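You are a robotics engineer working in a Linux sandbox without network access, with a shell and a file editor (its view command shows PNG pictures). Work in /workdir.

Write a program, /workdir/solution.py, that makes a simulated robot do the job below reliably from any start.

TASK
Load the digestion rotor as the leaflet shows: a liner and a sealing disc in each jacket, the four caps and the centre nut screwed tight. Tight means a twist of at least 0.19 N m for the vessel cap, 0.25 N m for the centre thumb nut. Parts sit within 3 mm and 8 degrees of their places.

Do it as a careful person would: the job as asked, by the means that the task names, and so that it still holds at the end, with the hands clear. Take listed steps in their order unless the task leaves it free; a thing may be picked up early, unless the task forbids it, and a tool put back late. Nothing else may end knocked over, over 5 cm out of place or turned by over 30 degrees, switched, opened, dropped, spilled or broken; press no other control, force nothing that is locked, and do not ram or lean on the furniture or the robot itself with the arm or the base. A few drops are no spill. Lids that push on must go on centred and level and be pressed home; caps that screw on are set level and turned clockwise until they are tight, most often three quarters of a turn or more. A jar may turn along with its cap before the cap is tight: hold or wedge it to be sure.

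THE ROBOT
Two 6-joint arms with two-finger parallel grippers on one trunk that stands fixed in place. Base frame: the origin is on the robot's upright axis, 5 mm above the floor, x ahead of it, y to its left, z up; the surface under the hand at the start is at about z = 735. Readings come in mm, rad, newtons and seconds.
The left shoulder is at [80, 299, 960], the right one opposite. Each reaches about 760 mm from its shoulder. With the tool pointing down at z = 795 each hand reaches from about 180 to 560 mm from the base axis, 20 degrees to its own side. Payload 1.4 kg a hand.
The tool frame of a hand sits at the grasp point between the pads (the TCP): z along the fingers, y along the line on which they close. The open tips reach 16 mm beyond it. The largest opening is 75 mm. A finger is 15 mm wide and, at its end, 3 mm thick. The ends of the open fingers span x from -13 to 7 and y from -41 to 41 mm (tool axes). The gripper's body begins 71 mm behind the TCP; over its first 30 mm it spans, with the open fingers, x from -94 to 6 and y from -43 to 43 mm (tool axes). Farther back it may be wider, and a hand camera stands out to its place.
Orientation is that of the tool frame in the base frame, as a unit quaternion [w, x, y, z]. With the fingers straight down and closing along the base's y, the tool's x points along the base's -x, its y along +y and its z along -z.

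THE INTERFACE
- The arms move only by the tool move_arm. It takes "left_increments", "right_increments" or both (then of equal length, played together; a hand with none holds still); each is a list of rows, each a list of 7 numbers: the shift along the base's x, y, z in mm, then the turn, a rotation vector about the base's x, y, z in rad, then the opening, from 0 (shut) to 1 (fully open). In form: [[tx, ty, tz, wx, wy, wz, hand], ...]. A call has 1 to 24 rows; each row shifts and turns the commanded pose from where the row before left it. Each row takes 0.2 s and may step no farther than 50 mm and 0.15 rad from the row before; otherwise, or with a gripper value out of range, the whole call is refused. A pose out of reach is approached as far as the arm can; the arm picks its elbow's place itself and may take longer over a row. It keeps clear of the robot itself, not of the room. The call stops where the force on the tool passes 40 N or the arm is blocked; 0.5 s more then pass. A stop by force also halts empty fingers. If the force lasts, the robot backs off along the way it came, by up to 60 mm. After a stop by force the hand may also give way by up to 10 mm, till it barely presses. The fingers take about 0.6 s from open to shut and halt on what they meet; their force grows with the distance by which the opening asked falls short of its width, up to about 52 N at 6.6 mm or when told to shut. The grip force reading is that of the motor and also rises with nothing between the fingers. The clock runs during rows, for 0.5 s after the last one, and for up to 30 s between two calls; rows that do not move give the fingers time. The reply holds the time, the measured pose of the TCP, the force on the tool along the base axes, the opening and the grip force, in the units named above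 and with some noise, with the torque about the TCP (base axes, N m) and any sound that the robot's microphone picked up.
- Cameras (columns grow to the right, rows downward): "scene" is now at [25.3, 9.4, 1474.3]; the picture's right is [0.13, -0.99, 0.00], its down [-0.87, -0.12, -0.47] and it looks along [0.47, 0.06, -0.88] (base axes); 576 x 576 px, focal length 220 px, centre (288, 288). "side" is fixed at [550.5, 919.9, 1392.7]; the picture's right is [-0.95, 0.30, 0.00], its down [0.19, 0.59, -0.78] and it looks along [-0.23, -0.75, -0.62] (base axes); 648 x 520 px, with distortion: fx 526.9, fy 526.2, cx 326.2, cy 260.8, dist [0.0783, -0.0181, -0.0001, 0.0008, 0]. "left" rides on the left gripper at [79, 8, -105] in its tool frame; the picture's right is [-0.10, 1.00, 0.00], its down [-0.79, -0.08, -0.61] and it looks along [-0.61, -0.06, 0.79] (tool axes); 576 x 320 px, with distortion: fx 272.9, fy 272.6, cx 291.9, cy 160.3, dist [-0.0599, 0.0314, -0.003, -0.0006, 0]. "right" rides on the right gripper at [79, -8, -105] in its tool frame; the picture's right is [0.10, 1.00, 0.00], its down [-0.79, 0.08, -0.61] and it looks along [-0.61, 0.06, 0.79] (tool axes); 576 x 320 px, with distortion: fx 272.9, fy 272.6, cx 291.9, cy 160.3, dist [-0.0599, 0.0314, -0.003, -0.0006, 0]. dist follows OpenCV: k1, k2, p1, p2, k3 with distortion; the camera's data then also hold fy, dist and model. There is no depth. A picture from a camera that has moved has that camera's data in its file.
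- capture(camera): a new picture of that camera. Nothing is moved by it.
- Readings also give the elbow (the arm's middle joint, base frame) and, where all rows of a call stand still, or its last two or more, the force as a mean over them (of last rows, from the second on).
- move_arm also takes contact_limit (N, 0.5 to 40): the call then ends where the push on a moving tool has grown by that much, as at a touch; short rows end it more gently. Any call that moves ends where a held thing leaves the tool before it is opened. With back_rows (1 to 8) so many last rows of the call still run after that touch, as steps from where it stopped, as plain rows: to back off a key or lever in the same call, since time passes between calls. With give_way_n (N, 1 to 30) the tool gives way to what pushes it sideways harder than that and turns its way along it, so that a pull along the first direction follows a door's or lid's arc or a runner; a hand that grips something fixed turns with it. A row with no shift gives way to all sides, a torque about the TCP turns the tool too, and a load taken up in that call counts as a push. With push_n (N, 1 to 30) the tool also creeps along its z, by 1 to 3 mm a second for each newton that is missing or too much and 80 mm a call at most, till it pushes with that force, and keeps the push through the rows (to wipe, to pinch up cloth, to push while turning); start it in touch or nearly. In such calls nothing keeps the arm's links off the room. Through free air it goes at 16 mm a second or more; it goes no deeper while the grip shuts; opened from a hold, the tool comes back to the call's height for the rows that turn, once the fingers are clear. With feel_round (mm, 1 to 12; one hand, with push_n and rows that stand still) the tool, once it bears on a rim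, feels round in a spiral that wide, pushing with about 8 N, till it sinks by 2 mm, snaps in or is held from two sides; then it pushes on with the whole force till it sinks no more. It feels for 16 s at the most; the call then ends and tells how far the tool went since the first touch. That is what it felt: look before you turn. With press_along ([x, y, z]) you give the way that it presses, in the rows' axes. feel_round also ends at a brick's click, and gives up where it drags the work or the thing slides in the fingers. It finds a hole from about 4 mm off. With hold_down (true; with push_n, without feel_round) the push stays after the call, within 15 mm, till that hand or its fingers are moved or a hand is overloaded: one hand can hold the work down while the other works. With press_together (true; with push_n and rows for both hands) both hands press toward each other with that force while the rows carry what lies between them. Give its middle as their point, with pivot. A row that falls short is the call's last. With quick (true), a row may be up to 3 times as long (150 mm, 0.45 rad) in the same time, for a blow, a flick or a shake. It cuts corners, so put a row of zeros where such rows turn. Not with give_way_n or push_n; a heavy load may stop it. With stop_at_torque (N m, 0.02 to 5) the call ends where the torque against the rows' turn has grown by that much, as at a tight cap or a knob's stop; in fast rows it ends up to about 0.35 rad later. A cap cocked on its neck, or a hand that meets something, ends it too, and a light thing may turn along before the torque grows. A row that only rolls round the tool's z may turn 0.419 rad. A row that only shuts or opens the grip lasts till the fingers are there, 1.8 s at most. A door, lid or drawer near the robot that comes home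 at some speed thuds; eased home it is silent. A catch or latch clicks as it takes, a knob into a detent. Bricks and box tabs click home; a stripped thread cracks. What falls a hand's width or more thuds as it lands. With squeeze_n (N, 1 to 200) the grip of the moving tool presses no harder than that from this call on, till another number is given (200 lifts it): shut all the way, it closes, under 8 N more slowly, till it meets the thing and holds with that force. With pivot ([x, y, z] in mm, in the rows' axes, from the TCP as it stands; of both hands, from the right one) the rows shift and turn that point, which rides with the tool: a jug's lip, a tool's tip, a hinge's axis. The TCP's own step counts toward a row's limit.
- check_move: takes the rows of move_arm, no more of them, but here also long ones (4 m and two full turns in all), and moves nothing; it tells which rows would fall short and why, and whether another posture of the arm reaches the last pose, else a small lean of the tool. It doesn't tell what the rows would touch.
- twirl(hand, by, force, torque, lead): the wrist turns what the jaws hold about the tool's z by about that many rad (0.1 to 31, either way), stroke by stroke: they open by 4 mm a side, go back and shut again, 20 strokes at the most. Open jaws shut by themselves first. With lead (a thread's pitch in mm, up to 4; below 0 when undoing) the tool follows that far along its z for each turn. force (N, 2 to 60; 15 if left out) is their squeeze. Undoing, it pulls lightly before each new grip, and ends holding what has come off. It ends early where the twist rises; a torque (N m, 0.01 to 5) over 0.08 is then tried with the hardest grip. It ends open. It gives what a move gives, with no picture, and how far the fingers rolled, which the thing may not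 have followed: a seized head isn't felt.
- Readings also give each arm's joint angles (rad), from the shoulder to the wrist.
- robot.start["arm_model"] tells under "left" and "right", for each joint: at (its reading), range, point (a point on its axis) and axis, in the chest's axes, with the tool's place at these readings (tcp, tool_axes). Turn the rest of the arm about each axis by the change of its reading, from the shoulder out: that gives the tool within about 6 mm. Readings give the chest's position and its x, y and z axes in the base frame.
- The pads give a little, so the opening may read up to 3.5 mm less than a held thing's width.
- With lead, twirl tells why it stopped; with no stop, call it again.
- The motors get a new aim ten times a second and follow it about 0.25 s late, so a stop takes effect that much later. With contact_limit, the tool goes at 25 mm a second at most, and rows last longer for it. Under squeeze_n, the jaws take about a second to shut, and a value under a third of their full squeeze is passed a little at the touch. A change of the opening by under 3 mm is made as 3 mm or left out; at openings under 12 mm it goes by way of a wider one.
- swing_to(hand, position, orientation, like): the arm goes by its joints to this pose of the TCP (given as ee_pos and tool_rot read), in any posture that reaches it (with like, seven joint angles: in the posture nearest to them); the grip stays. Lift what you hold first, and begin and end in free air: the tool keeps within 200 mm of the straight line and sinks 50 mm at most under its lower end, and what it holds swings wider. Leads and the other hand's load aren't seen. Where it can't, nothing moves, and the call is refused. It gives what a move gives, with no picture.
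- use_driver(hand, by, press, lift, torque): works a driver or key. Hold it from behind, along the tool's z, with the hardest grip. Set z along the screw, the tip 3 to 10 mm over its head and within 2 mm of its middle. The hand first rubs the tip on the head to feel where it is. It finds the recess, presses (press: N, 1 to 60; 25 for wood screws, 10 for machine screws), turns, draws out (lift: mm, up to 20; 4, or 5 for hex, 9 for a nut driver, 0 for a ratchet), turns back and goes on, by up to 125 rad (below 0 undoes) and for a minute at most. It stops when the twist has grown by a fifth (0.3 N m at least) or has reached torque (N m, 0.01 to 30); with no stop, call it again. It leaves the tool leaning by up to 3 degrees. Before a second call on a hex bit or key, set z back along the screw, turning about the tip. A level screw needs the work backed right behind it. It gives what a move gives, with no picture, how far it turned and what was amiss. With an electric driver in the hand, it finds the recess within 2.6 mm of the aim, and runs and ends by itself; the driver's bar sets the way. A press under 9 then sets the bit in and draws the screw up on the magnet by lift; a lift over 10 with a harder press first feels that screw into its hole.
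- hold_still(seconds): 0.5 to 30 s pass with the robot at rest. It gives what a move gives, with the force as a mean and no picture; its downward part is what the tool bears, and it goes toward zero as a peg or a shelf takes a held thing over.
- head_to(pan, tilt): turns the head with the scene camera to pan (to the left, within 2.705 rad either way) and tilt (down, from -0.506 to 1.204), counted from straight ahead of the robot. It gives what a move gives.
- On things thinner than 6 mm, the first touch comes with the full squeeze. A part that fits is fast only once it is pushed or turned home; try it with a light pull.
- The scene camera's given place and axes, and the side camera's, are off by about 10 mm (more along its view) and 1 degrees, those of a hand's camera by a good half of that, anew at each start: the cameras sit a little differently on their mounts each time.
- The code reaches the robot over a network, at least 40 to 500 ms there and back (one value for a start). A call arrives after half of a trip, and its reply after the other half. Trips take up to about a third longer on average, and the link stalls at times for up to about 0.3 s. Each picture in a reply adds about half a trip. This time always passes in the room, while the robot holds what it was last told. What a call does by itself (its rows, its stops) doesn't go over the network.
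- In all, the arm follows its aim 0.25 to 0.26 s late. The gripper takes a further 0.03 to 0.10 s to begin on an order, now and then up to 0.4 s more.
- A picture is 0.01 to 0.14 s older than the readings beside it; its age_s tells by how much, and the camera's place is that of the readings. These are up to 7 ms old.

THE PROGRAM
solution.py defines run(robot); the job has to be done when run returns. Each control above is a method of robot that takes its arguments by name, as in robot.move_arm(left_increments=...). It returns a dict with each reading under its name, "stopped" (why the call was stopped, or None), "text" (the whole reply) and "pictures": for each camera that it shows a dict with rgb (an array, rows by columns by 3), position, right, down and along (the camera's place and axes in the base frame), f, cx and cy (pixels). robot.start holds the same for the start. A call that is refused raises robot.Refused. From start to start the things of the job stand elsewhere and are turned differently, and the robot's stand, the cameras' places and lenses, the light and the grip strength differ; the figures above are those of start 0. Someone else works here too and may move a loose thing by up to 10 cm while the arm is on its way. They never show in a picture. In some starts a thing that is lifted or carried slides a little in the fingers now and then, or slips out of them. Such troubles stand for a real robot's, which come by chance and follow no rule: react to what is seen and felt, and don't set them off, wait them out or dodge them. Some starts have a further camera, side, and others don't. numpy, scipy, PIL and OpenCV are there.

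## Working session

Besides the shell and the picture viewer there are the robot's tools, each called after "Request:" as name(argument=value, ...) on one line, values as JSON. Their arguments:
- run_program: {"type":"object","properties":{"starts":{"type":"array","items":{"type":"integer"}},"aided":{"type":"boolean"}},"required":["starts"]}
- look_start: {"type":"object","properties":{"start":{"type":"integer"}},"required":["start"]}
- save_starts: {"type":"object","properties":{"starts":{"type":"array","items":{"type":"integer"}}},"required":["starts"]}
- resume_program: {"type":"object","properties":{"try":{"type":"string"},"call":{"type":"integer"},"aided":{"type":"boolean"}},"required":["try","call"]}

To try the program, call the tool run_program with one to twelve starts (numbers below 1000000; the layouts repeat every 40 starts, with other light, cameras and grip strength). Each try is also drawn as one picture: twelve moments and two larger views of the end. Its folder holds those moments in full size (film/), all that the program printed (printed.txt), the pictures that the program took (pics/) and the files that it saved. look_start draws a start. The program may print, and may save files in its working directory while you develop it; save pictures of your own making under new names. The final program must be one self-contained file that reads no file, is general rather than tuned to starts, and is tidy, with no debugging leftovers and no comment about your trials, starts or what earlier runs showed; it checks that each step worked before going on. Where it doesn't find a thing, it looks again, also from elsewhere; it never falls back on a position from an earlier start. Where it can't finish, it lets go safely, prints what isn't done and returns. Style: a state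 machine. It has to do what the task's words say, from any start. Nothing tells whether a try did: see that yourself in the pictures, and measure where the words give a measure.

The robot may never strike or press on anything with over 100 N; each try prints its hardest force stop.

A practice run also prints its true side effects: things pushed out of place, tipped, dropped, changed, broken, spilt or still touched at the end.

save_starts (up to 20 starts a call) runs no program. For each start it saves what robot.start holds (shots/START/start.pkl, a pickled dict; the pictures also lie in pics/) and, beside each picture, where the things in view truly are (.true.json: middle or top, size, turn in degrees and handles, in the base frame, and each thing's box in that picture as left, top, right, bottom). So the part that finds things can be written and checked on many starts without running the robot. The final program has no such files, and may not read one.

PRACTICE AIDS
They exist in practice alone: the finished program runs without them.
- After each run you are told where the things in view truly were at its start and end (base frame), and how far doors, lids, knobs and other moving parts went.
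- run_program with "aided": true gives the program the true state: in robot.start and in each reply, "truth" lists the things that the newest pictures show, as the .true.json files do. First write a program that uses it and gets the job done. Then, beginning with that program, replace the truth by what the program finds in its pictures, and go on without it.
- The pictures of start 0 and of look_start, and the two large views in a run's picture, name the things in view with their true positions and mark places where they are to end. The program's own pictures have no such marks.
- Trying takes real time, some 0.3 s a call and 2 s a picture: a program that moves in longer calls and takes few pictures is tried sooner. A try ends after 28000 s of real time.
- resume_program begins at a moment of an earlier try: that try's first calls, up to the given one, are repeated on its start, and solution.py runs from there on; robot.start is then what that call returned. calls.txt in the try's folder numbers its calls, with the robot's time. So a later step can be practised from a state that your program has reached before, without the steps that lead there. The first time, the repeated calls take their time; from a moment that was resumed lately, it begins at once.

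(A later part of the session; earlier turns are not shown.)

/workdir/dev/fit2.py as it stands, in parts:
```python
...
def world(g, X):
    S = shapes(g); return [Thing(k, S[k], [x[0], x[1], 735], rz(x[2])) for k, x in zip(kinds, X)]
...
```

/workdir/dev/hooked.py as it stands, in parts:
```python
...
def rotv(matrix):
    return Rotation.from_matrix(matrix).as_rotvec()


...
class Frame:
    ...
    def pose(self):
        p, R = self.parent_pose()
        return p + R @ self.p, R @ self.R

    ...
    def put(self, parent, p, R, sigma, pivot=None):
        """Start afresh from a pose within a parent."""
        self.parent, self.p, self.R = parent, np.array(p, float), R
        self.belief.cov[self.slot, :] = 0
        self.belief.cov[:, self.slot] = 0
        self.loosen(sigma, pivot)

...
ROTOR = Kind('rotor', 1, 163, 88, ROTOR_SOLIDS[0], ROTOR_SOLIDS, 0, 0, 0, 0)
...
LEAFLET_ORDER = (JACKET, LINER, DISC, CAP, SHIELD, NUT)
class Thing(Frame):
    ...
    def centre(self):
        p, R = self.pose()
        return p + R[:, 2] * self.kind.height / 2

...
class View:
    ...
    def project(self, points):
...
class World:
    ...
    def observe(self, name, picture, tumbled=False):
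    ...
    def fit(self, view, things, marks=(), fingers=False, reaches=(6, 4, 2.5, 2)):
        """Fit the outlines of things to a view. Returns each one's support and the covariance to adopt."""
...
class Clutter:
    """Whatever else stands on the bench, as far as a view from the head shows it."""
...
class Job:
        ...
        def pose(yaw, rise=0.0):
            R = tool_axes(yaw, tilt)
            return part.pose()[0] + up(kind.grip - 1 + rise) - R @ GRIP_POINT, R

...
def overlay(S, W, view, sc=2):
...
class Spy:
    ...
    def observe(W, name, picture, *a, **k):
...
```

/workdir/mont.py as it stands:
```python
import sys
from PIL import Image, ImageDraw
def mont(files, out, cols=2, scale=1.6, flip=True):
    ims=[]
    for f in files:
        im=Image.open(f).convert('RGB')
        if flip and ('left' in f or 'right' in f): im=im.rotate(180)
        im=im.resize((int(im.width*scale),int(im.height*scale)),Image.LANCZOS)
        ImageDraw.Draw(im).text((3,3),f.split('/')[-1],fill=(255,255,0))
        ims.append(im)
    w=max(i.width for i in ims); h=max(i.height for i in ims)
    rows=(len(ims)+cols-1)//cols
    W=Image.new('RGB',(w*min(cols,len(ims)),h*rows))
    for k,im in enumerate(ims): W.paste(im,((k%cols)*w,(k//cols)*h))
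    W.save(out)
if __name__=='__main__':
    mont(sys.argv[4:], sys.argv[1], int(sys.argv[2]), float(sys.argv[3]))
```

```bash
        """Take the leaflet's next step."""
        world = self.world
        for kind in LEAFLET_ORDER:
            loose = [part for part in self.seated(kind) if kind.name in THREADS and part not in self.tight]
            if loose:
                self.plan = self.plan._replace(part=loose[0])
                return self.screw
            seats = self.open_seats(kind)
            if seats:
                parts = [part for part in world.loose(kind) if not part.missed and part.upright()]
                if not parts:
                    self.plan = Plan(0, world.wanted(kind)[0], None, 0, 0, None, None) if world.wanted(kind) else None
                    return self.search if self.plan else self.finish
                self.plan = self.make_plan(parts, seats)
                return self.approach if self.plan.cost < math.inf else self.finish
        return self.finish

    def search(self):
        part = self.plan.part
        self.overview(True)
        return self.choose if [p for p in self.world.loose(part.kind) if not p.missed] else self.finish

    def approach(self):
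        """Bring the open hand over the part and look at it closely."""
        plan, part = self.plan, self.plan.part
        arm = self.use(plan.side)
        expected, R = part.pose()[0], tool_axes(plan.yaw, plan.tilt)
        arm.gap = pick_gap(part.kind)
        arm.travel(arm.tool.solve(expected + up(part.kind.grip + LOOK_RISE) - R @ GRIP_POINT, R))
        part.loosen([2, 2, 0, 0, 0, 0])
        view = arm.look()
        if part.seen_in is not view:
            part.missed = True
        if part.missed or apart(part.pose()[0], expected) > 12:
            return self.choose
        if part.kind is JACKET and not part.flats_known:
            self.world.find_flats(view, part)
            self.plan = self.make_plan([part], self.open_seats(JACKET))
            if self.plan[2:5] != plan[2:5]:
                return self.approach if self.plan.cost < math.inf else self.choose
        return self.grasp

    def grasp(self):
        arm, part, kind = self.arm, self.plan.part, self.plan.part.kind
        R = tool_axes(self.plan.yaw, self.plan.tilt)
        offset = up(kind.grip) - R @ GRIP_POINT
        expected = part.pose()[0]
        arm.glide((expected + offset + up(24), R, 12), (expected + offset, R, 5))
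        part.loosen([1, 1, 0, 0, 0, 0.03])
        view = arm.look()
        if part.seen_in is not view or apart(part.pose()[0], expected) > 8:
            arm.rise(LOOK_RISE)
            return self.choose
        arm.settle(part.pose()[0] + offset, R, GRIP_POINT, 1.3)
        arm.grip(0)
        if abs(arm.tool.gap - kind.width) > 4:
            arm.grip(pick_gap(kind))
            arm.rise(LOOK_RISE)
            return self.choose
        p, axes = part.pose_in(arm.tool)
        p[1] -= (p + axes[:, 2] * kind.grip)[1]
        part.put(arm.tool, p, axes, [1, .4, 1, .02, .03, .02], GRIP_POINT)
        arm.rise(40)
        return self.carry if self.plan.seat else self.set_down

    def set_down(self):
        """Stand the held part on a free spot, to take it again in a better way."""
        arm, part = self.arm, self.arm.held()
        spots = ([] if self.plan.spot is None else [self.plan.spot]) + free_spots(self.world, part, 12)
        self.plan = self.plan._replace(seat=None)
        for spot in spots:
            yaw = self.best_holding_yaw(spot, Obstacles(self.world), LOOK_RISE)
            if yaw is not None:
                break
        else:
            return self.finish
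        arm.travel(arm.tool.solve(*self.holding_pose(spot + up(35), yaw)))
        arm.look()
        spot = np.r_[spot[:2], self.world.bench.p[2]]
        arm.glide((*self.holding_pose(spot + up(10), yaw), 10), (*self.holding_pose(spot + up(-2), yaw), 4), free=False)
        p, R = part.pose_in(self.world.bench)
        arm.grip(pick_gap(part.kind))
        part.put(self.world.bench, p * [1, 1, 0], rz(bearing(R[:, 0])), [3, 3, .2, .003, .003, .1])
        arm.rise(LOOK_RISE)
        return self.choose

    def carry(self):
        arm, seat, kind = self.arm, self.plan.seat, self.plan.part.kind
        rise = kind.entry - kind.seat + 25
        yaw = self.best_holding_yaw(self.place_of(seat), Obstacles(self.world, self.stack(seat)), rise)
        if yaw is None:
            return self.set_down
        self.plan = self.plan._replace(yaw=yaw)
        arm.travel(arm.tool.solve(*self.holding_pose(self.place_of(seat) + up(rise), yaw)))
        self.attempts = 0
        return self.align

    def over_seat(self, height):
        return self.holding_pose(self.place_of(self.plan.seat) + up(height), self.matching_yaw(self.plan.yaw))

    def align(self):
        """Look at the held part and its seat together, and bring the one just over the other."""
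        arm, part = self.arm, self.plan.part
        entry = part.kind.entry - part.kind.seat
        for _ in range(3):
            before = self.over_seat(entry + 5)[0]
            arm.look()
            p, R = self.over_seat(entry + 5)
            arm.glide((p, R, 4))
            arm.settle(p, R, part.p, 0.8)
            if _ and norm(p - before) < 1.5:
                break
        return self.insert

    def insert(self):
        arm, part, seat = self.arm, self.plan.part, self.plan.seat
        kind, floor = part.kind, self.place_of(seat)[2]
        entry = kind.entry - kind.seat
        arm.glide((*self.over_seat(max(-3, entry - 10)), 3), free=False)
        if entry > 8 and self.foot_height() < floor + entry - 4.5:
            arm.glide((*self.over_seat(-2), 6), free=False)
        self.touched_rotor(seat.base)
        if self.foot_height() < floor + min(0.6 * entry, 7):
            return self.release
        self.attempts += 1
        arm.rise(floor + entry + 10 - self.foot_height(), 5)
        return self.align if self.attempts < 4 else self.finish

    def release(self):
        arm, part, seat = self.arm, self.plan.part, self.plan.seat
        R = part.pose_in(seat.base)[1]
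        arm.grip(release_gap(part.kind))
        play = 1.0 if part.kind is JACKET else 0.4
        part.put(seat.base, seat.foot, rz(bearing(R[:, 0])), [play, play, 1.0, .005, .005, .04])
        arm.rise(45)
        arm.look()
        return self.choose

    def screw(self):
        """Turn a cap or the nut clockwise, stroke by stroke, until it is tight."""
        world, part, kind = self.world, self.plan.part, self.plan.part.kind
        thread, seat = THREADS[kind.name], Seat(kind, part.parent, None)
        lowest = np.r_[part.pose()[0][:2], world.bench.p[2] + kind.seat - thread.length + kind.grip]
        costs = posture_costs(world, lowest, release_gap(kind), Obstacles(world, self.stack(seat) + [part]), 35)
        choices = []
        for s, t in np.ndindex(costs.shape[:2]):
            first, count = longest_run(costs[s, t] < 7)
            if count > 2:
                mean = np.roll(costs[s, t], -first)[:count].mean()
                choices.append((60 / (count - 1) + 0.4 * mean + 0.5 * (SIDES[s] != self.arm.side), s, t, first, count))
        _, s, t, first, count = min(choices)
        arm, tilt, low, high = self.use(SIDES[s]), TILTS[t], first * YAW_STEP, (first + count - 1) * YAW_STEP
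        full, turned = 2 * PI * thread.length / thread.pitch, 0.0

        def pose(yaw, rise=0.0):
            R = tool_axes(yaw, tilt)
            return part.pose()[0] + up(kind.grip - 1 + rise) - R @ GRIP_POINT, R

        def arc(start, end, step, rise=0.0):
            yaws = np.linspace(start, end, math.ceil(abs(end - start) / step) + 1)[1:]
            return [arm.tool.solve(*pose(yaw, rise)) for yaw in yaws]

        arm.gap = release_gap(kind)
        arm.travel(arm.tool.solve(*pose((low + high) / 2, 28)))
        arm.look()
        yaw = (low + high) / 2
        arm.glide((*pose(yaw), 6))
        while turned < full + 8:
            arm.follow(arc(yaw, high, 0.3), quick=True)
            arm.grip(0)
            late = turned + high - low > full - 1.5
            try:
                arm.follow(arc(high, low, 0.07 if late else 0.22, -1.5), free=False, quick=not late, stop_at_torque=0.3)
            except Stopped:
                print('stop', turned + wrap(high - tool_yaw(arm.tool.pose()[1]) - 2) + 2, full)
                self.tight.add(part)
            yaw = high - (wrap(high - tool_yaw(arm.tool.pose()[1]) - 2) + 2)
            part.p = part.p - up((min(full, turned + high - yaw) - min(full, turned)) * thread.pitch / (2 * PI))
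            turned += high - yaw
            arm.grip(release_gap(kind))
            if part in self.tight:
                break
        arm.rise(45)
        world.rotor.loosen([3, 3, 0, 0, 0, .05])
        self.touched_rotor(part.parent)
        part.loosen([0, 0, 1.5, 0, 0, 0])
        arm.look()
        return self.choose if part in self.tight else self.finish

    def recover(self):
        arm, part = self.arm, self.arm.held()
        if part and arm.tool.gap < 10:
            p = part.pose_in(self.world.bench)[0]
            part.put(self.world.bench, p * [1, 1, 0], EYE, [30, 30, 0, 0, 0, 0])
            part.missed = True
            return self.search
        return self.finish

    def finish(self):
        for arm in self.arms.values():
            arm.park()
        print('seated', [len(self.seated(kind)) for kind in LEAFLET_ORDER], 'tight', len(self.tight))


def run(robot):
    Job(robot).run()
EOF
python3 - <<'EOF'
p='/workdir/src/50_world.py'; s=open(p).read()
s=s.replace('''    def observe(self, name, picture, tumbled=False):
        if name == 'scene':
            self.head.p, self.head.R = picture_pose(picture)
        view = View(picture, self.cameras[name], self.tools.values(), self.bench.p[2])
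''','''    def view(self, name, picture):
        if name == 'scene':
            self.head.p, self.head.R = picture_pose(picture)
        return View(picture, self.cameras[name], list(self.tools.values()), self.bench.p[2])

    def observe(self, name, picture, tumbled=False):
        view = self.view(name, picture)
''')
s=s.replace("        self.mounts_known = set()\n","        self.mounts_known = set()\n        self.clutter = None\n")
s=s.replace("if self.rotor.parent and self.doubt(view, self.rotor) < 8:","if self.rotor.parent and self.doubt(view, self.rotor) < 12:")
s=s.replace('''            self.find_rotor(view)
        if self.rotor.parent''','''            self.find_rotor(view)
        if name in SIDES and self.rotor.seen_in is view and not self.rotor.flats_known:
            self.find_socket_flats(view)
        if self.rotor.parent''')
s=s.replace('''    def find_parts(self''','''    def find_socket_flats(self, view):
        """The sockets' places repeat with each quarter turn of the rotor, their flats do not."""
        rotor, scores = self.rotor, []
        for _ in range(2):
            rotor.R = rotor.R @ rz(PI / 2)
            outline = Outline.of_thing(view, rotor, self.located())
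            rims = (outline.colours == NAVY).any(1)
            outline.search(3)
            scores.append(np.sum((outline.trust * np.exp(-0.5 * (outline.misses() / 0.7) ** 2))[rims]) / (rims.sum() + 30))
        if scores[0] > scores[1]:
            rotor.R = rotor.R @ rz(PI / 2)
        rotor.flats_known = abs(scores[0] - scores[1]) > 0.12

    def find_parts(self''')
open(p,'w').write(s)
p='/workdir/src/10_geometry.py'; s=open(p).read()
s=s.replace("from scipy.spatial","from scipy import ndimage\nfrom scipy.spatial")
open(p,'w').write(s)
EOF
cat > dev/hook.py <<'EOF'


# ================= development hooks (not part of the final program)
import sys, os, time, pickle, traceback, types
np.set_printoptions(precision=1, suppress=True, linewidth=220)
_G = types.SimpleNamespace(**globals())
class Spy:
    def __init__(s, r, n=0): s.r, s.start, s.Refused, s.n, s.t, s.truth, s.job = r, r.start, r.Refused, n, 0, None, None
    def __getattr__(s, name):
        def call(**kw):
            s.n += 1; d = getattr(s.r, name)(**kw); s.t = d.get('time_s', s.t)
            if name == 'capture': s.truth = d.get('truth')
            else:
                k = 'left' if 'left_increments' in kw else 'right'; rows = kw.get(k + '_increments', [])
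                a = s.job.arms[k]; q = read_angles(k, d)
                print('     #%d %s %s n%d t%.0f' % (s.n, name[:4], k[0], len(rows), s.t), 'p', np.array(d[k + '_ee_pos']), 'e', forward(q)[0] - forward(a.aim)[0], np.rint((q - a.aim) * 1e3).astype(int), 'F', np.rint(d[k + '_force']).astype(int), 'Tz', d[k + '_wrist_torque'][2], 'gap', d[k + '_finger_gap'], *['%s=%s' % i for i in kw.items() if 'incr' not in i[0]])
                for ln in d['text'].split('\n'):
                    if not ln.startswith(('time_s', 'left_', 'right_', 'chest', 'head', 'left joints', 'right joints')): print('   |', ln[:260])
            return d
        return call
def _short(t): return t.kind.name.split()[-1][0]
def _hook(spy):
    obs = World.observe
    def observe(W, name, picture, *a, **k):
        t0 = time.process_time()
        if SNAP: _save(spy, 'o%04d' % spy.n, (name, picture, a, k, spy.truth))
        v = obs(W, name, picture, *a, **k)
        print('   #%d look %s cpu%.1f' % (spy.n, name, time.process_time() - t0), 'bench %.1f' % W.bench.p[2], 'rotor', W.rotor.p[:2], '%.3f' % bearing(W.rotor.R[:, 0]),
              *['%s%d%s' % (_short(t), 100 * t.support, '!' if t.missed else '') for t in W.located() if t.seen_in is v or t.missed])
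        for t in W.parts:
            if isinstance(t.parent, Tool): print('      held', t.p + t.R[:, 2] * t.kind.grip - GRIP_POINT, 'lean %.1f' % np.degrees(lean(t.pose()[1])), 'sup %.2f' % t.support)
        part = spy.job.plan and spy.job.plan.part
        if part and isinstance(part.parent, Thing): print('      seated', part.p, 'lean %.1f' % np.degrees(lean(part.pose()[1])), 'sup %.2f' % part.support)
        if spy.truth and part and part.parent:
            c = [t for t in spy.truth if NAMES.get(t['name']) == part.kind.name and norm(t['centre'] - part.centre()) < 30]
            if c: print('      truth', c[0]['centre'], c[0]['centre'] - part.centre(), 'yaw', c[0]['yaw'], '%.1f' % wrap(c[0]['yaw'] - np.degrees(bearing(part.pose()[1][:, 0])), 60), 'tilt', c[0]['tilt'])
        cv2.imwrite('v%04d.jpg' % spy.n, overlay(_G, W, v, 1.5)[..., ::-1])
        return v
    World.observe = observe
def _save(spy, name, extra):
    class P(pickle.Pickler):
        def persistent_id(s, o):
            if o is spy: return 'robot'
            if isinstance(o, View): return 'view'
            if isinstance(o, Clutter):
                if not hasattr(o, 'saved'): o.saved = True; np.save('clutter.npy', o.field.astype(np.int16))
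                return 'clutter'
            if isinstance(o, Kind): return 'kind:' + o.name
            if isinstance(o, type) and globals().get(o.__name__) is o and o.__module__ == __name__: return 'class:' + o.__name__
    with open('snaps.pkl', 'ab') as f:
        import io; b = io.BytesIO(); j = spy.job
        for a in j.arms.values(): a.reply = {k: v for k, v in a.reply.items() if k != 'pictures'}
        P(b).dump((j, extra)); pickle.dump((name, b.getvalue()), f)
def _load(folder, name, spy):
    import io
    class U(pickle.Unpickler):
        def persistent_load(s, k):
            if k == 'robot': return spy
            if k == 'view': return 'old view'
            if k == 'clutter':
                c = Clutter.__new__(Clutter); c.field = np.load(folder + '/clutter.npy').astype(float); return c
            if k.startswith('kind:'): return next(x for x in LEAFLET_ORDER + (ROTOR,) if x.name == k[5:])
            return globals()[k[6:]]
    with open(folder + '/snaps.pkl', 'rb') as f:
        while True:
            n, b = pickle.load(f)
            if n == name: break
    j, extra = U(io.BytesIO(b)).load()
    if j.world.clutter: j.world.clutter.bench = j.world.bench
    return j, extra
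class _Quit(BaseException): pass
def run(robot):
    out = sys.stdout; sys.stdout = open('out.txt', 'w', buffering=1); T0 = time.time()
    spy = Spy(robot); _hook(spy); first = None
    if RESUME:
        spy.n = RESUME[1]; job, first = _load('/workdir/runs/' + RESUME[0], 's%04d' % RESUME[1], spy)
        fresh = Job.__new__(Job)
    else: job = Job(spy)
    spy.job = job; depth = [0]; counts = {}
    def wrap_state(name):
        f = getattr(Job, name)
        def g(self):
            p = self.plan; counts[name] = counts.get(name, 0) + 1
            print('== #%d t%.0f w%.0f' % (spy.n, spy.t, time.time() - T0), name, *(() if not p or name == 'choose' else (p.part.kind.name, self.world.parts.index(p.part), p.part.pose()[0], p.side, 'cost %.1f tilt %.2f yaw %.2f' % (p.cost, p.tilt, wrap(p.yaw)), p.spot if p.spot is not None else '')))
            _save(spy, 's%04d' % spy.n, name)
            if eval(UNTIL): raise _Quit
            return f(self)
        g.__name__ = name; setattr(Job, name, g)
    names = list(Job.__dict__); 
    for name in names[names.index('survey'):]:
        if callable(Job.__dict__[name]) and Job.__dict__[name].__code__.co_argcount == 1: wrap_state(name)
    if first: Job.survey = getattr(Job, RESUME[2] if len(RESUME) > 2 else first)
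    try: job.run()
    except _Quit: print('quit')
    except Exception: traceback.print_exc(file=sys.stdout); print(traceback.format_exc()[-400:], file=out)
    print('t%.0f w%.0f n%d' % (spy.t, time.time() - T0, spy.n), [len(job.seated(k)) for k in LEAFLET_ORDER], len(job.tight), *['%s%d' % (k[:6], v) for k, v in counts.items()], file=out)
    print('friction', [a.friction * 1e3 for a in job.arms.values()], 'errors', *[t.errors * 1e3 for t in job.world.tools.values()], sep='\n')
    sys.stdout = out
EOF
cat > build.sh <<'EOF'
#!/bin/bash
# ./build.sh [UNTIL expr] [RESUME tuple]
cd /workdir
cat src/*.py > dev/sol.py
( echo "import os; os.environ['OMP_NUM_THREADS']='1'; os.environ['OPENBLAS_NUM_THREADS']='1'"; cat dev/sol.py dev/dbg.py; echo "UNTIL='''${1:-False}'''"; echo "RESUME=${2:-None}"; echo "SNAP=True"; cat dev/hook.py ) > solution.py
cp solution.py dev/hooked.py
EOF
./build.sh; python3 -c "import solution"; df -h /workdir | tail -1; head -5 runs/012_start0/calls.txt | cut -c1-150
```

```text
/dev/vda        252G  1.9G   80G   3% /
1 2.1 s move_arm
2 4.3 s move_arm
3 6.0 s move_arm
4 7.6 s move_arm
5 7.9 s capture
```

```bash
cd /workdir; ./build.sh "name=='choose' and counts['choose']>2"
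```

```text
(no output)
```

Request:
run_program(starts=[0,11], aided=true)

```text
start 0: the program ran to its end; ended at 112 s after 71 calls; force stops 0; side effects: mw jacket is still touched; picture: runs/017_start0/film.png
truly, at the start (base frame, mm): pressure jacket middle [410.0, 337.0, 775.0], turned -40.0 degrees; sample liner middle [451.0, 263.0, 771.0], turned -116.0 degrees; sealing disc middle [207.0, -15.0, 744.0], turned 150.0 degrees; pressure jacket middle [598.0, 395.0, 775.0], turned 15.0 degrees; sample liner middle [316.0, 394.0, 771.0], turned -119.0 degrees; sealing disc middle [370.0, 199.0, 744.0], turned 57.0 degrees; pressure jacket middle [445.0, 482.0, 775.0], turned 100.0 degrees; sample liner middle [371.0, 492.0, 771.0], turned -125.0 degrees; sealing disc middle [605.0, 32.0, 744.0], turned 71.0 degrees; pressure jacket middle [678.0, 99.0, 775.0], turned -111.0 degrees; sample liner middle [255.0, 209.0, 771.0], turned 98.0 degrees; sealing disc middle [298.0, 8.0, 744.0], turned -138.0 degrees; rotor shield middle [426.0, -161.0, 747.0], turned -88.0 degrees; vessel cap middle [255.0, -85.0, 754.0], turned -103.0 degrees; vessel cap middle [465.0, -337.0, 754.0], turned 78.0 degrees; vessel cap middle [584.0, -360.0, 754.0], turned -101.0 degrees
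truly, at the end (base frame, mm): pressure jacket middle [238.0, 499.0, 1017.0], turned 3.0 degrees; sample liner middle [451.0, 263.0, 771.0], turned -116.0 degrees; sealing disc middle [207.0, -15.0, 744.0], turned 150.0 degrees; pressure jacket middle [598.0, 395.0, 775.0], turned 15.0 degrees; sample liner middle [316.0, 394.0, 771.0], turned -119.0 degrees; sealing disc middle [370.0, 199.0, 744.0], turned 57.0 degrees; pressure jacket middle [445.0, 482.0, 775.0], turned 100.0 degrees; sample liner middle [371.0, 492.0, 771.0], turned -125.0 degrees; sealing disc middle [605.0, 32.0, 744.0], turned 71.0 degrees; pressure jacket middle [678.0, 99.0, 775.0], turned -111.0 degrees; sample liner middle [255.0, 209.0, 771.0], turned 98.0 degrees; sealing disc middle [298.0, 8.0, 744.0], turned -138.0 degrees; rotor shield middle [426.0, -161.0, 747.0], turned -88.0 degrees; vessel cap middle [255.0, -85.0, 754.0], turned -103.0 degrees; vessel cap middle [465.0, -337.0, 754.0], turned 78.0 degrees; vessel cap middle [584.0, -360.0, 754.0], turned -101.0 degrees
t112 w136 n71 [0, 0, 0, 0, 0, 0] 0 survey1 choose1 approa1 grasp1 carry1 align4 insert4 finish1

start 11: the program ran to its end; ended at 100 s after 72 calls; force stops 0; side effects: mw jacket is still touched; picture: runs/017_start11/film.png
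truly, at the start (base frame, mm): pressure jacket middle [365.0, 91.0, 790.0], turned -17.0 degrees; sample liner middle [470.0, 210.0, 786.0], turned -67.0 degrees; sealing disc middle [468.0, 146.0, 759.0], turned 36.0 degrees; pressure jacket middle [568.0, 305.0, 790.0], turned 162.0 degrees; sample liner middle [730.0, 55.0, 786.0], turned -112.0 degrees; sealing disc middle [753.0, 197.0, 759.0], turned -103.0 degrees; pressure jacket middle [544.0, 118.0, 790.0], turned 151.0 degrees; sample liner middle [577.0, 403.0, 786.0], turned 6.0 degrees; sealing disc middle [336.0, -169.0, 759.0], turned -173.0 degrees; pressure jacket middle [473.0, 366.0, 790.0], turned 96.0 degrees; sample liner middle [541.0, 235.0, 786.0], turned -9.0 degrees; sealing disc middle [478.0, 280.0, 759.0], turned 24.0 degrees; rotor shield middle [497.0, -235.0, 762.0], turned -111.0 degrees; vessel cap middle [655.0, -285.0, 769.0], turned 48.0 degrees; vessel cap middle [541.0, -523.0, 769.0], turned -177.0 degrees; vessel cap middle [740.0, -210.0, 769.0], turned -18.0 degrees
truly, at the end (base frame, mm): pressure jacket middle [365.0, 91.0, 790.0], turned -17.0 degrees; sample liner middle [470.0, 210.0, 786.0], turned -67.0 degrees; sealing disc middle [468.0, 146.0, 759.0], turned 36.0 degrees; pressure jacket middle [228.0, 500.0, 1025.0], turned -146.0 degrees; sample liner middle [730.0, 55.0, 786.0], turned -112.0 degrees; sealing disc middle [753.0, 197.0, 759.0], turned -103.0 degrees; pressure jacket middle [544.0, 118.0, 790.0], turned 151.0 degrees; sample liner middle [577.0, 403.0, 786.0], turned 6.0 degrees; sealing disc middle [336.0, -169.0, 759.0], turned -173.0 degrees; pressure jacket middle [473.0, 366.0, 790.0], turned 96.0 degrees; sample liner middle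 [541.0, 235.0, 786.0], turned -9.0 degrees; sealing disc middle [478.0, 280.0, 759.0], turned 24.0 degrees; rotor shield middle [497.0, -235.0, 762.0], turned -111.0 degrees; vessel cap middle [655.0, -285.0, 769.0], turned 48.0 degrees; vessel cap middle [541.0, -523.0, 769.0], turned -177.0 degrees; vessel cap middle [740.0, -210.0, 769.0], turned -18.0 degrees
t100 w108 n72 [0, 0, 0, 0, 0, 0] 0 survey1 choose1 approa1 grasp1 carry1 align4 insert4 finish1
```

```bash
cd /workdir; head -85 runs/017_start0/out.txt | cut -c1-170; ls runs/017_start0
```

```text
== #0 t0 w0 survey
     #1 move l n10 t3 p [ 231.   514.8 1058.6] e [ 1.4  1.1 -0.1] [ 1  4 -3 -3 -5 -2] F [4 3 4] Tz 0.03 gap 75.0
     #2 move r n17 t7 p [ 230.3 -513.3 1060.3] e [0.7 0.4 1.6] [ 1 -6  0 -3  4  2] F [ 3 -3  4] Tz -0.03 gap 75.0
   #3 look scene cpu1.1 bench 728.7 rotor [440.7  59.5] 1.472 r98 j97 j100 j95 j100 l100 l91 l95 l79 d100 d100 d100 d100 c100 c100 c99 c99 n100
     #4 move r n24 t15 p [377.9  11.4 881.9] e [-1.4 -1.  -1.9] [  3   4  -1   7 -10 -13] F [-3 -4  1] Tz -0.09 gap 75.0
   #5 look right cpu0.2 bench 729.6 rotor [436.2  61.2] -1.667 r79 l73 d80 d85 c97
     #6 move r n2 t17 p [368.7  22.8 886.2] e [-2.  -1.7 -3.9] [ 0 10 -5 15  3  9] F [ 3  2 -2] Tz -0.07 gap 75.0
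   #7 look right cpu0.1 bench 730.1 rotor [436.1  61.6] -1.668 r78 l95 d87 d83 c92
     #8 move r n5 t19 p [356.1  48.4 890.1] e [-0.4 -0.9  0.1] [ 1 -1  1  3 -3  5] F [-3 -5 -1] Tz 0.08 gap 75.0
   #9 look right cpu0.1 bench 730.8 rotor [435.8  62.1] -1.671 r77 j94 l100 l80 d84 d76
     #10 move r n24 t25 p [ 250.  -508.  1057.2] e [20.4  5.7 -1.5] [ 71  20 -10 -21  -7 -14] F [ 3 -1  1] Tz -0.1 gap 75.0
     #11 move r n2 t26 p [ 231.6 -513.2 1063. ] e [2.  0.5 4.3] [  5  -3 -13   4   4  -2] F [ 2 -2  1] Tz -0.04 gap 75.0
     #12 move l n18 t31 p [363.4  96.3 881.2] e [-2.7  1.5  0.2] [-3 -7  6  8  8 12] F [1 0 2] Tz -0.01 gap 75.0
   #13 look left cpu0.5 bench 731.0 rotor [431.8  64.7] -1.665 r82 l31! d100 d86 c87 s99
     #14 move l n2 t33 p [358.3  93.  883.8] e [-3.1  0.4 -3.4] [-8  4  5  3  8  0] F [ 3 -1 -2] Tz -0.02 gap 75.0
   #15 look left cpu0.4 bench 731.8 rotor [431.3  64.7] -1.665 r83 l16! d100 d82 c85 s99
     #16 move l n8 t36 p [400.1 132.1 885.6] e [-0.5 -0.4 -1.9] [-1  8 -4  4 -1  0] F [-8  0 -1] Tz 0.11 gap 75.0
   #17 look left cpu0.4 bench 732.6 rotor [428.6  66.6] -1.656 r83 j91 l16! d88 d88 d88 c99
== #17 t36 w32 choose
== #17 t36 w34 approach jacket 1 [404.6 338.1 732.5] left cost 0.0 tilt 0.40 yaw 0.13 
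     #18 move l n14 t43 p [412.3 337.4 870.7] e [ 0.9 -2.4  1.6] [-10  -5   1  -2   7   5] F [7 2 0] Tz -0.14 gap 56.1
   #19 look left cpu0.3 bench 732.4 rotor [428.7  65.9] -1.656 r77 j92 j94 j75 l90 l16!
      truth [410.0, 337.0, 775.0] [7.5 0.8 2.6] yaw -40.0 5.1 tilt 0
== #19 t43 w40 grasp jacket 1 [402.5 336.3 732.4] left cost 0.0 tilt 0.40 yaw 0.13 
     #20 move l n8 t47 p [407.2 336.8 818.5] e [-1.3 -1.7  0.1] [-5 -5  6 -1  0 -1] F [0 1 4] Tz -0.05 gap 56.1
   #21 look left cpu0.3 bench 733.2 rotor [428.9  65.5] -1.658 r77 j90 j85 j79 l79 l16! d96
      truth [410.0, 337.0, 775.0] [7.7 1.1 1.9] yaw -40.0 5.5 tilt 0
     #22 move l n1 t50 p [406.9 336.8 818.2] e [-1.6 -1.7 -0.2] [-7 -4  7 -1  6  3] F [0 0 2] Tz -0.01 gap 36.3
     #23 move l n5 t52 p [403.1 336.9 853.7] e [-3.4  0.1 -4.6] [0 9 6 2 5 3] F [ 0  0 -4] Tz 0.02 gap 36.3
== #23 t52 w48 carry jacket 1 [397.1 336.2 767.8] left cost 0.0 tilt 0.40 yaw 0.13 
     #24 move l n13 t55 p [397.8 104.  878.1] e [ 1.4 -0.8  1.7] [  2   5 -14  12  -4  -1] F [1 0 2] Tz 0.02 gap 36.3
== #24 t55 w53 align jacket 1 [395.4 108.  792. ] left cost 0.0 tilt 0.40 yaw -0.73 
   #25 look left cpu0.5 bench 733.4 rotor [428.9  65.5] -1.658 r82 j70 j97 l7! d94 d88 c88 s99
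      held [-0.9  0.   0.3] lean 2.3 sup 0.70
      truth [403.0, 109.0, 834.0] [8.7 0.2 1.7] yaw -89.0 5.6 tilt 0
     #26 move l n6 t58 p [396.2 107.4 855.2] e [-0.2  2.6 -1.4] [ 5  0  6 -2  1 -4] F [-4  1  1] Tz 0.12 gap 36.3
     #27 move l n1 t59 p [392.6 105.6 854.9] e [-3.   1.8 -1.3] [ 1 -2  5  9 -1  3] F [ 1  0 -1] Tz 0.04 gap 36.3
     #28 move l n1 t60 p [396.1 105.3 856. ] e [-0.4  0.7 -0.3] [ 0 -2  4 -2  2 -2] F [-1  2 -1] Tz -0.07 gap 36.3
     #29 move l n1 t61 p [394.9 103.3 855.5] e [-0.8 -0.5 -0.7] [-1  1  1 -1 -3  2] F [-3  2 -1] Tz -0.02 gap 36.3
   #30 look left cpu0.4 bench 733.7 rotor [428.8  65.6] -1.657 r79 j77 j96 l8! d90 d83 c84 s94
      held [-0.7  0.1  0. ] lean 0.3 sup 0.77
      truth [401.0, 107.0, 811.0] [ 8.6 -0.6  1.3] yaw -90.0 4.9 tilt 2
     #31 move l n1 t63 p [398.9 104.8 856. ] e [ 2.3 -0.1 -0.6] [  0   2   4 -15   5  -1] F [ 2 -1 -1] Tz -0.1 gap 36.3
     #32 move l n1 t64 p [395.5 105.9 855.8] e [-1.2  0.9 -1.4] [ 1  2  2  3 -1 -2] F [ 0 -1 -4] Tz 0.0 gap 36.3
     #33 move l n1 t65 p [398.  104.3 857.6] e [ 0.8 -0.5  0.3] [ 0  2 -3  0  0  3] F [-3  0 -4] Tz 0.0 gap 36.3
     #34 move l n1 t66 p [398.  104.7 859.7] e [ 1.2 -0.3  2.7] [ 2 -7  1 -4 -3 -1] F [ 0 -1  0] Tz -0.01 gap 36.3
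== #34 t66 w69 insert jacket 1 [395.2 106.9 772.9] left cost 0.0 tilt 0.40 yaw -0.73 
     #35 move l n6 t68 p [399.3 102.1 850.8] e [ 2.7 -2.7  9.2] [ -1 -17 -14  14  -3   0] F [ 0  1 10] Tz -0.09 gap 36.3
     #36 move l n3 t70 p [398.9 102.  859.2] e [-0.4 -0.1 -1.9] [-1  5  0 -1  0  0] F [ 1 -1 -4] Tz -0.05 gap 36.3
== #36 t70 w74 align jacket 1 [396.2 104.3 772.4] left cost 0.0 tilt 0.40 yaw -0.73 
   #37 look left cpu0.3 bench 733.9 rotor [428.6  65.6] -1.657 r80 j75 j97 l6! d87 d86 c82 s96
      held [-0.7  0.1  0. ] lean 0.6 sup 0.75
      truth [405.0, 105.0, 814.0] [ 8.8 -0.4  2. ] yaw -90.0 5.0 tilt 3
     #38 move l n2 t72 p [397.3 105.6 856.6] e [1.6 1.4 0. ] [ 5  2 -2  0  0  0] F [ 1 -1  1] Tz -0.01 gap 36.3
     #39 move l n1 t73 p [394.5 103.7 856.2] e [-0.6 -0.6  0.3] [-2  0 -2  4  1  4] F [0 2 0] Tz -0.13 gap 36.3
     #40 move l n1 t74 p [396.3 105.  855.7] e [ 0.2  0.  -0.3] [ 1  1  0 -2 -2  0] F [ 0  0 -1] Tz 0.02 gap 36.3
   #41 look left cpu0.3 bench 733.9 rotor [428.7  65.7] -1.657 r80 j75 j97 l2! d89 d86 c82 s93
      held [-0.6  0.1 -0.1] lean 0.1 sup 0.75
      truth [401.0, 107.0, 811.0] [ 8.2 -0.3  1.3] yaw -90.0 5.1 tilt 2
     #42 move l n1 t76 p [394.1 105.4 857.1] e [-1.7  0.9  0.4] [ 0 -3  0 10  0  0] F [ 6 -3 -4] Tz -0.08 gap 36.3
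     #43 move l n1 t76 p [396.4 103.3 857.2] e [ 0.  -1.4  0.8] [-2 -2  1 -4 -2  0] F [-2  1  1] Tz 0.0 gap 36.3
     #44 move l n1 t78 p [396.9 105.6 856.8] e [0.4 0.  0.6] [-1 -2  1 -2  3  0] F [ 0  0 -1] Tz 0.01 gap 36.3
== #44 t78 w85 insert jacket 1 [393.8 108.1 771.1] left cost 0.0 tilt 0.40 yaw -0.73 
     #45 move l n5 t79 p [395.5 103.1 850.5] e [-0.5 -1.3  8.9] [ -4 -19 -15  31   0  -3] F [-2  2  6] Tz -0.01 gap 36.3
     #46 move l n3 t81 p [394.3 102.5 859.2] e [-1.2 -0.6 -1.9] [-3  2  5 -5  0  0] F [ 0  0 -4] Tz 0.04 gap 36.3
== #46 t81 w90 align jacket 1 [391.9 107.  772.5] left cost 0.0 tilt 0.40 yaw -0.73 
   #47 look left cpu0.3 bench 733.9 rotor [428.6  65.6] -1.658 r79 j76 j98 l4! d89 d86 c82 s93
      held [-0.7  0.1  0. ] lean 0.1 sup 0.76
      truth [400.0, 106.0, 813.0] [ 8.8 -0.4  0.9] yaw -90.0 5.3 tilt 2
     #48 move l n2 t83 p [396.4 103.7 858.8] e [ 0.3 -0.8  2.1] [-1 -3 -5  5 -3 -1] F [-1 -1  1] Tz 0.06 gap 36.3
     #49 move l n1 t84 p [395.2 104.7 856.6] e [-1.  -0.3  0.4] [-1 -1 -1  5 -2  0] F [ 0 -1  1] Tz 0.01 gap 36.3
     #50 move l n1 t85 p [395.6 105.7 854.8] e [-1.   0.1 -1.3] [ 0  0  5 -4 -1  2] F [-4  1  1] Tz -0.05 gap 36.3
     #51 move l n1 t86 p [396.1 105.5 855.9] e [-0.6  0.  -0.4] [ 0  1 -1  3 -3 -1] F [-4  1 -2] Tz -0.04 gap 36.3
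   #52 look left cpu0.3 bench 733.9 rotor [428.6  65.8] -1.657 r80 j77 j97 l5! d89 d86 c87 s95
      held [-0.6  0.1 -0.1] lean 0.4 sup 0.78
      truth [401.0, 107.0, 811.0] [ 9.1 -0.7  1. ] yaw -90.0 5.2 tilt 2
     #53 move l n1 t88 p [397.2 103.1 857.2] e [ 0.9 -1.8  0.4] [-3  2 -3 -4  0 -1] F [ 3 -2 -4] Tz 0.0 gap 36.3
     #54 move l n1 t89 p [395.7 106.7 857.3] e [-0.9  0.6  0.3] [ 2 -6  8 -4 -4 -1] F [ 4 -3 -1] Tz -0.03 gap 36.3
     #55 move l n1 t90 p [395.  105.3 855.7] e [-1.   0.8 -0.8] [-1 -3  7 -4  3  1] F [-2  2  0] Tz -0.07 gap 36.3
     #56 move l n1 t91 p [395.2 102.9 854.5] e [-0.4 -0.9 -2. ] [-3  6 -1 -2  2  2] F [-5  3  0] Tz 0.0 gap 36.3
== #56 t91 w105 insert jacket 1 [392.2 106.9 768.6] left cost 0.0 tilt 0.40 yaw -0.73 
     #57 move l n5 t92 p [398.7 104.4 850.5] e [ 2.5 -0.5  8.7] [  1 -12 -24  33   2   1] F [-1  0  7] Tz 0.0 gap 36.3
     #58 move l n3 t94 p [399.2 105.7 861.8] e [0.5 1.3 0.5] [ 2 -3  3 -2  2 -4] F [ 1 -1 -5] Tz -0.01 gap 36.3
== #58 t94 w110 align jacket 1 [395.7 108.  774.9] left cost 0.0 tilt 0.40 yaw -0.73 
   #59 look left cpu0.3 bench 733.9 rotor [428.7  66. ] -1.657 r79 j73 j95 l11! d89 d86 c82 s97
calls.txt
clutter.npy
film
film.png
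out.txt
pics
printed.txt
snaps.pkl
solution.py
v0003.jpg
v0005.jpg
v0007.jpg
v0009.jpg
v0013.jpg
v0015.jpg
v0017.jpg
v0019.jpg
v0021.jpg
v0025.jpg
v0030.jpg
v0037.jpg
v0041.jpg
v0047.jpg
v0052.jpg
v0059.jpg
v0064.jpg
```

```bash
cd /workdir; r=runs/017_start0; python3 mont.py v/a.png 2 1 $r/v0005.jpg $r/v0017.jpg $r/v0021.jpg $r/v0041.jpg
```

```text
(no output)
```

View /workdir/v/a.png

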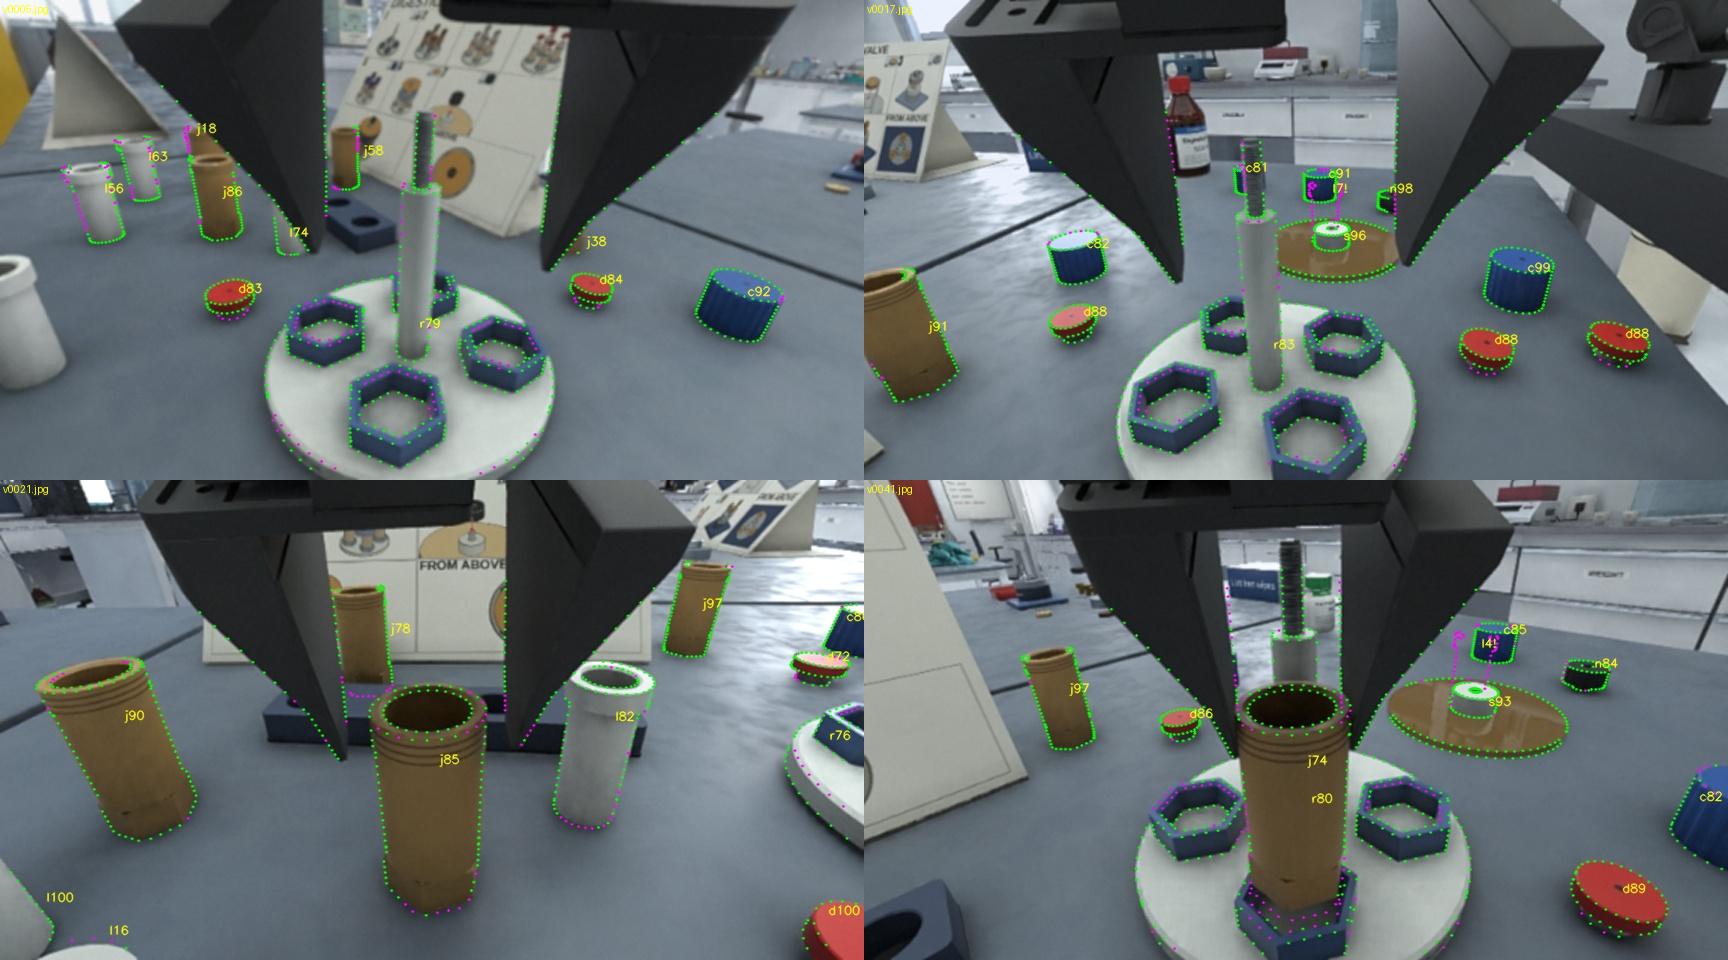

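```bash
cd /workdir; r=runs/017_start0; ls $r/pics | head -20; python3 -c "
from PIL import Image
import glob, numpy as np
f=sorted(glob.glob('$r/pics/*left.png'))
ims=[]
for n,box in (('021',(230,110,340,300)),('025',(230,120,340,310)),('041',(230,120,340,310))):
    im=Image.open([x for x in f if n in x.split('/')[-1]][0]).rotate(180).crop(box).resize((550,950),Image.BICUBIC); ims.append((255*(np.array(im)/255)**.65).astype(np.uint8))
Image.fromarray(np.hstack(ims)).save('v/a.png')
"
```

```text
000_left.json
000_left.png
000_right.json
000_right.png
000_scene.json
000_scene.png
000_side.json
000_side.png
004_scene.json
004_scene.png
007_right.json
007_right.png
009_right.json
009_right.png
011_right.json
011_right.png
017_left.json
017_left.png
019_left.json
019_left.pngTraceback (most recent call last):
  File "<string>", line 7, in <module>
    im=Image.open([x for x in f if n in x.split('/')[-1]][0]).rotate(180).crop(box).resize((550,950),Image.BICUBIC); ims.append((255*(np.array(im)/255)**.65).astype(np.uint8))
                  ~~~~~~~~~~~~~~~~~~~~~~~~~~~~~~~~~~~~~~~^^^
IndexError: list index out of range
```

View /workdir/v/a.png

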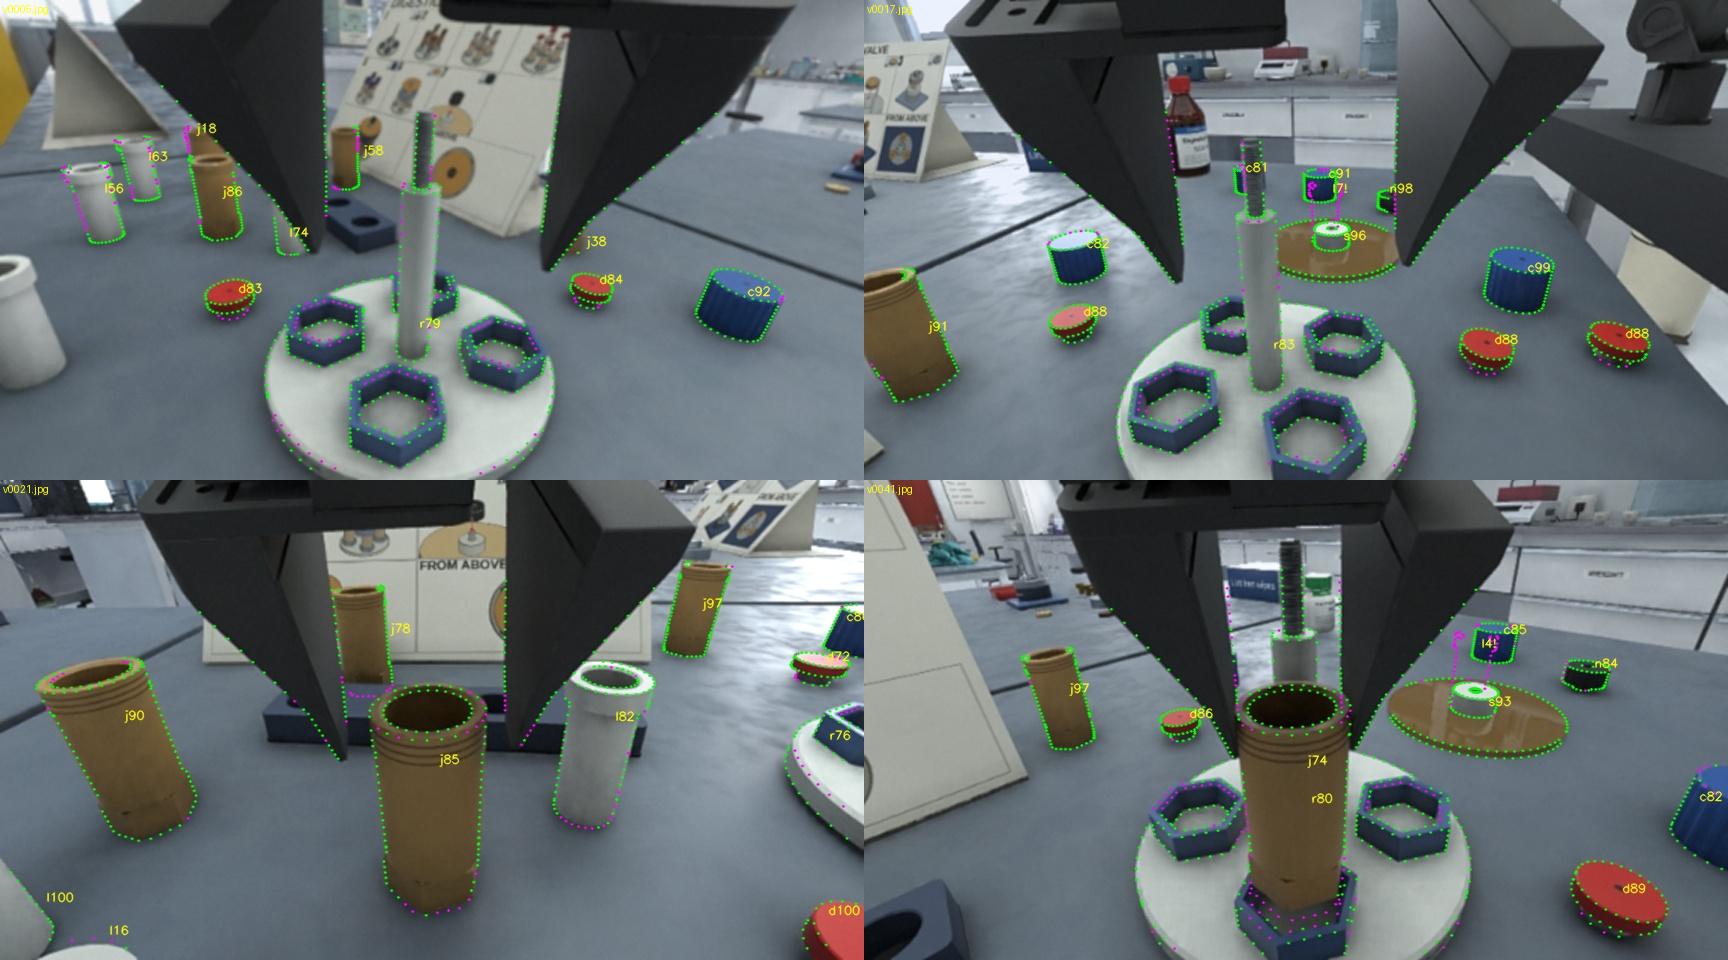

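```bash
cd /workdir; cat > dev/rp.py <<'EOF'
import os; os.environ['OMP_NUM_THREADS']='1'; os.environ['OPENBLAS_NUM_THREADS']='1'
import hooked as S, pickle, io, sys, glob
from hooked import *
from PIL import Image
def snaps(run, kind='o', only=None):
    folder=glob.glob('/workdir/runs/'+run)[0]
    class U(pickle.Unpickler):
        def persistent_load(s,k):
            if k=='robot': return None
            if k=='view': return 'old view'
            if k=='clutter':
                c=Clutter.__new__(Clutter); c.field=np.load(folder+'/clutter.npy',mmap_mode='r'); return c
            if k.startswith('kind:'): return next(x for x in LEAFLET_ORDER+(ROTOR,) if x.name==k[5:])
            return getattr(S,k[6:])
    with open(folder+'/snaps.pkl','rb') as f:
        while True:
            try: n,b=pickle.load(f)
            except EOFError: return
            if n[0] in kind and (only is None or int(n[1:]) in only):
                j,e=U(io.BytesIO(b)).load()
                if j.world.clutter: j.world.clutter.bench=j.world.bench
                yield int(n[1:]),j,e
def save(ims,cols,f='/workdir/v/a.png'):
    h=max(i.shape[0] for i in ims); w=max(i.shape[1] for i in ims)
    ims=[np.pad(i,((0,h-i.shape[0]),(0,w-i.shape[1]),(0,0))) for i in ims]
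    while len(ims)%cols: ims.append(0*ims[0])
    Image.fromarray(np.vstack([np.hstack(ims[i:i+cols]) for i in range(0,len(ims),cols)])).save(f)
def crop(W,v,t,sc=5,size=(90,150),gamma=.7):
    im=overlay(S,W,v,sc); c=v.project(t.centre())
    if v.camera.parent is not W.head: c=np.array([v.width,v.height])-1-c
    im=np.pad(im,((500,500),(500,500),(0,0))); x,y=(c*sc).astype(int)+500
    return (255*(im[y-size[1]*sc//2:y+size[1]*sc//2,x-size[0]*sc//2:x+size[0]*sc//2]/255)**gamma).astype(np.uint8)
EOF
cat > dev/t6.py <<'EOF'
from rp import *
ims=[]
for n,j,(name,pic,a,k,truth) in snaps('017_start0',only=(21,25,41)):
    W=j.world; v=W.observe(name,pic); t=j.plan.part
    p0,R0=t.pose()
    t.put(t.parent,t.p,t.R,[5,5,5,.1,.1,.1])
    sup,_=W.fit(v,[t],reaches=(10,10,10,8,8,6,6,4,4,3,2))
    p,R=t.pose(); print(n,sup.values(),p-p0,np.degrees(rotv(R@R0.T)))
    ims.append(crop(W,v,t,5,(100,190)))
save(ims,3)
EOF
cd dev; python3 t6.py
```

```text
21 dict_values([0.824126938533687]) [ 0.3 -0.  -0.7] [-0.1  0.5  1.5]
25 dict_values([0.7302907055298798]) [-0.5  0.6  0.3] [0.4 0.  5.2]
41 dict_values([0.7851870079554496]) [ 0.3 -0.2 -0.1] [-0.1 -0.2  5.1]
```

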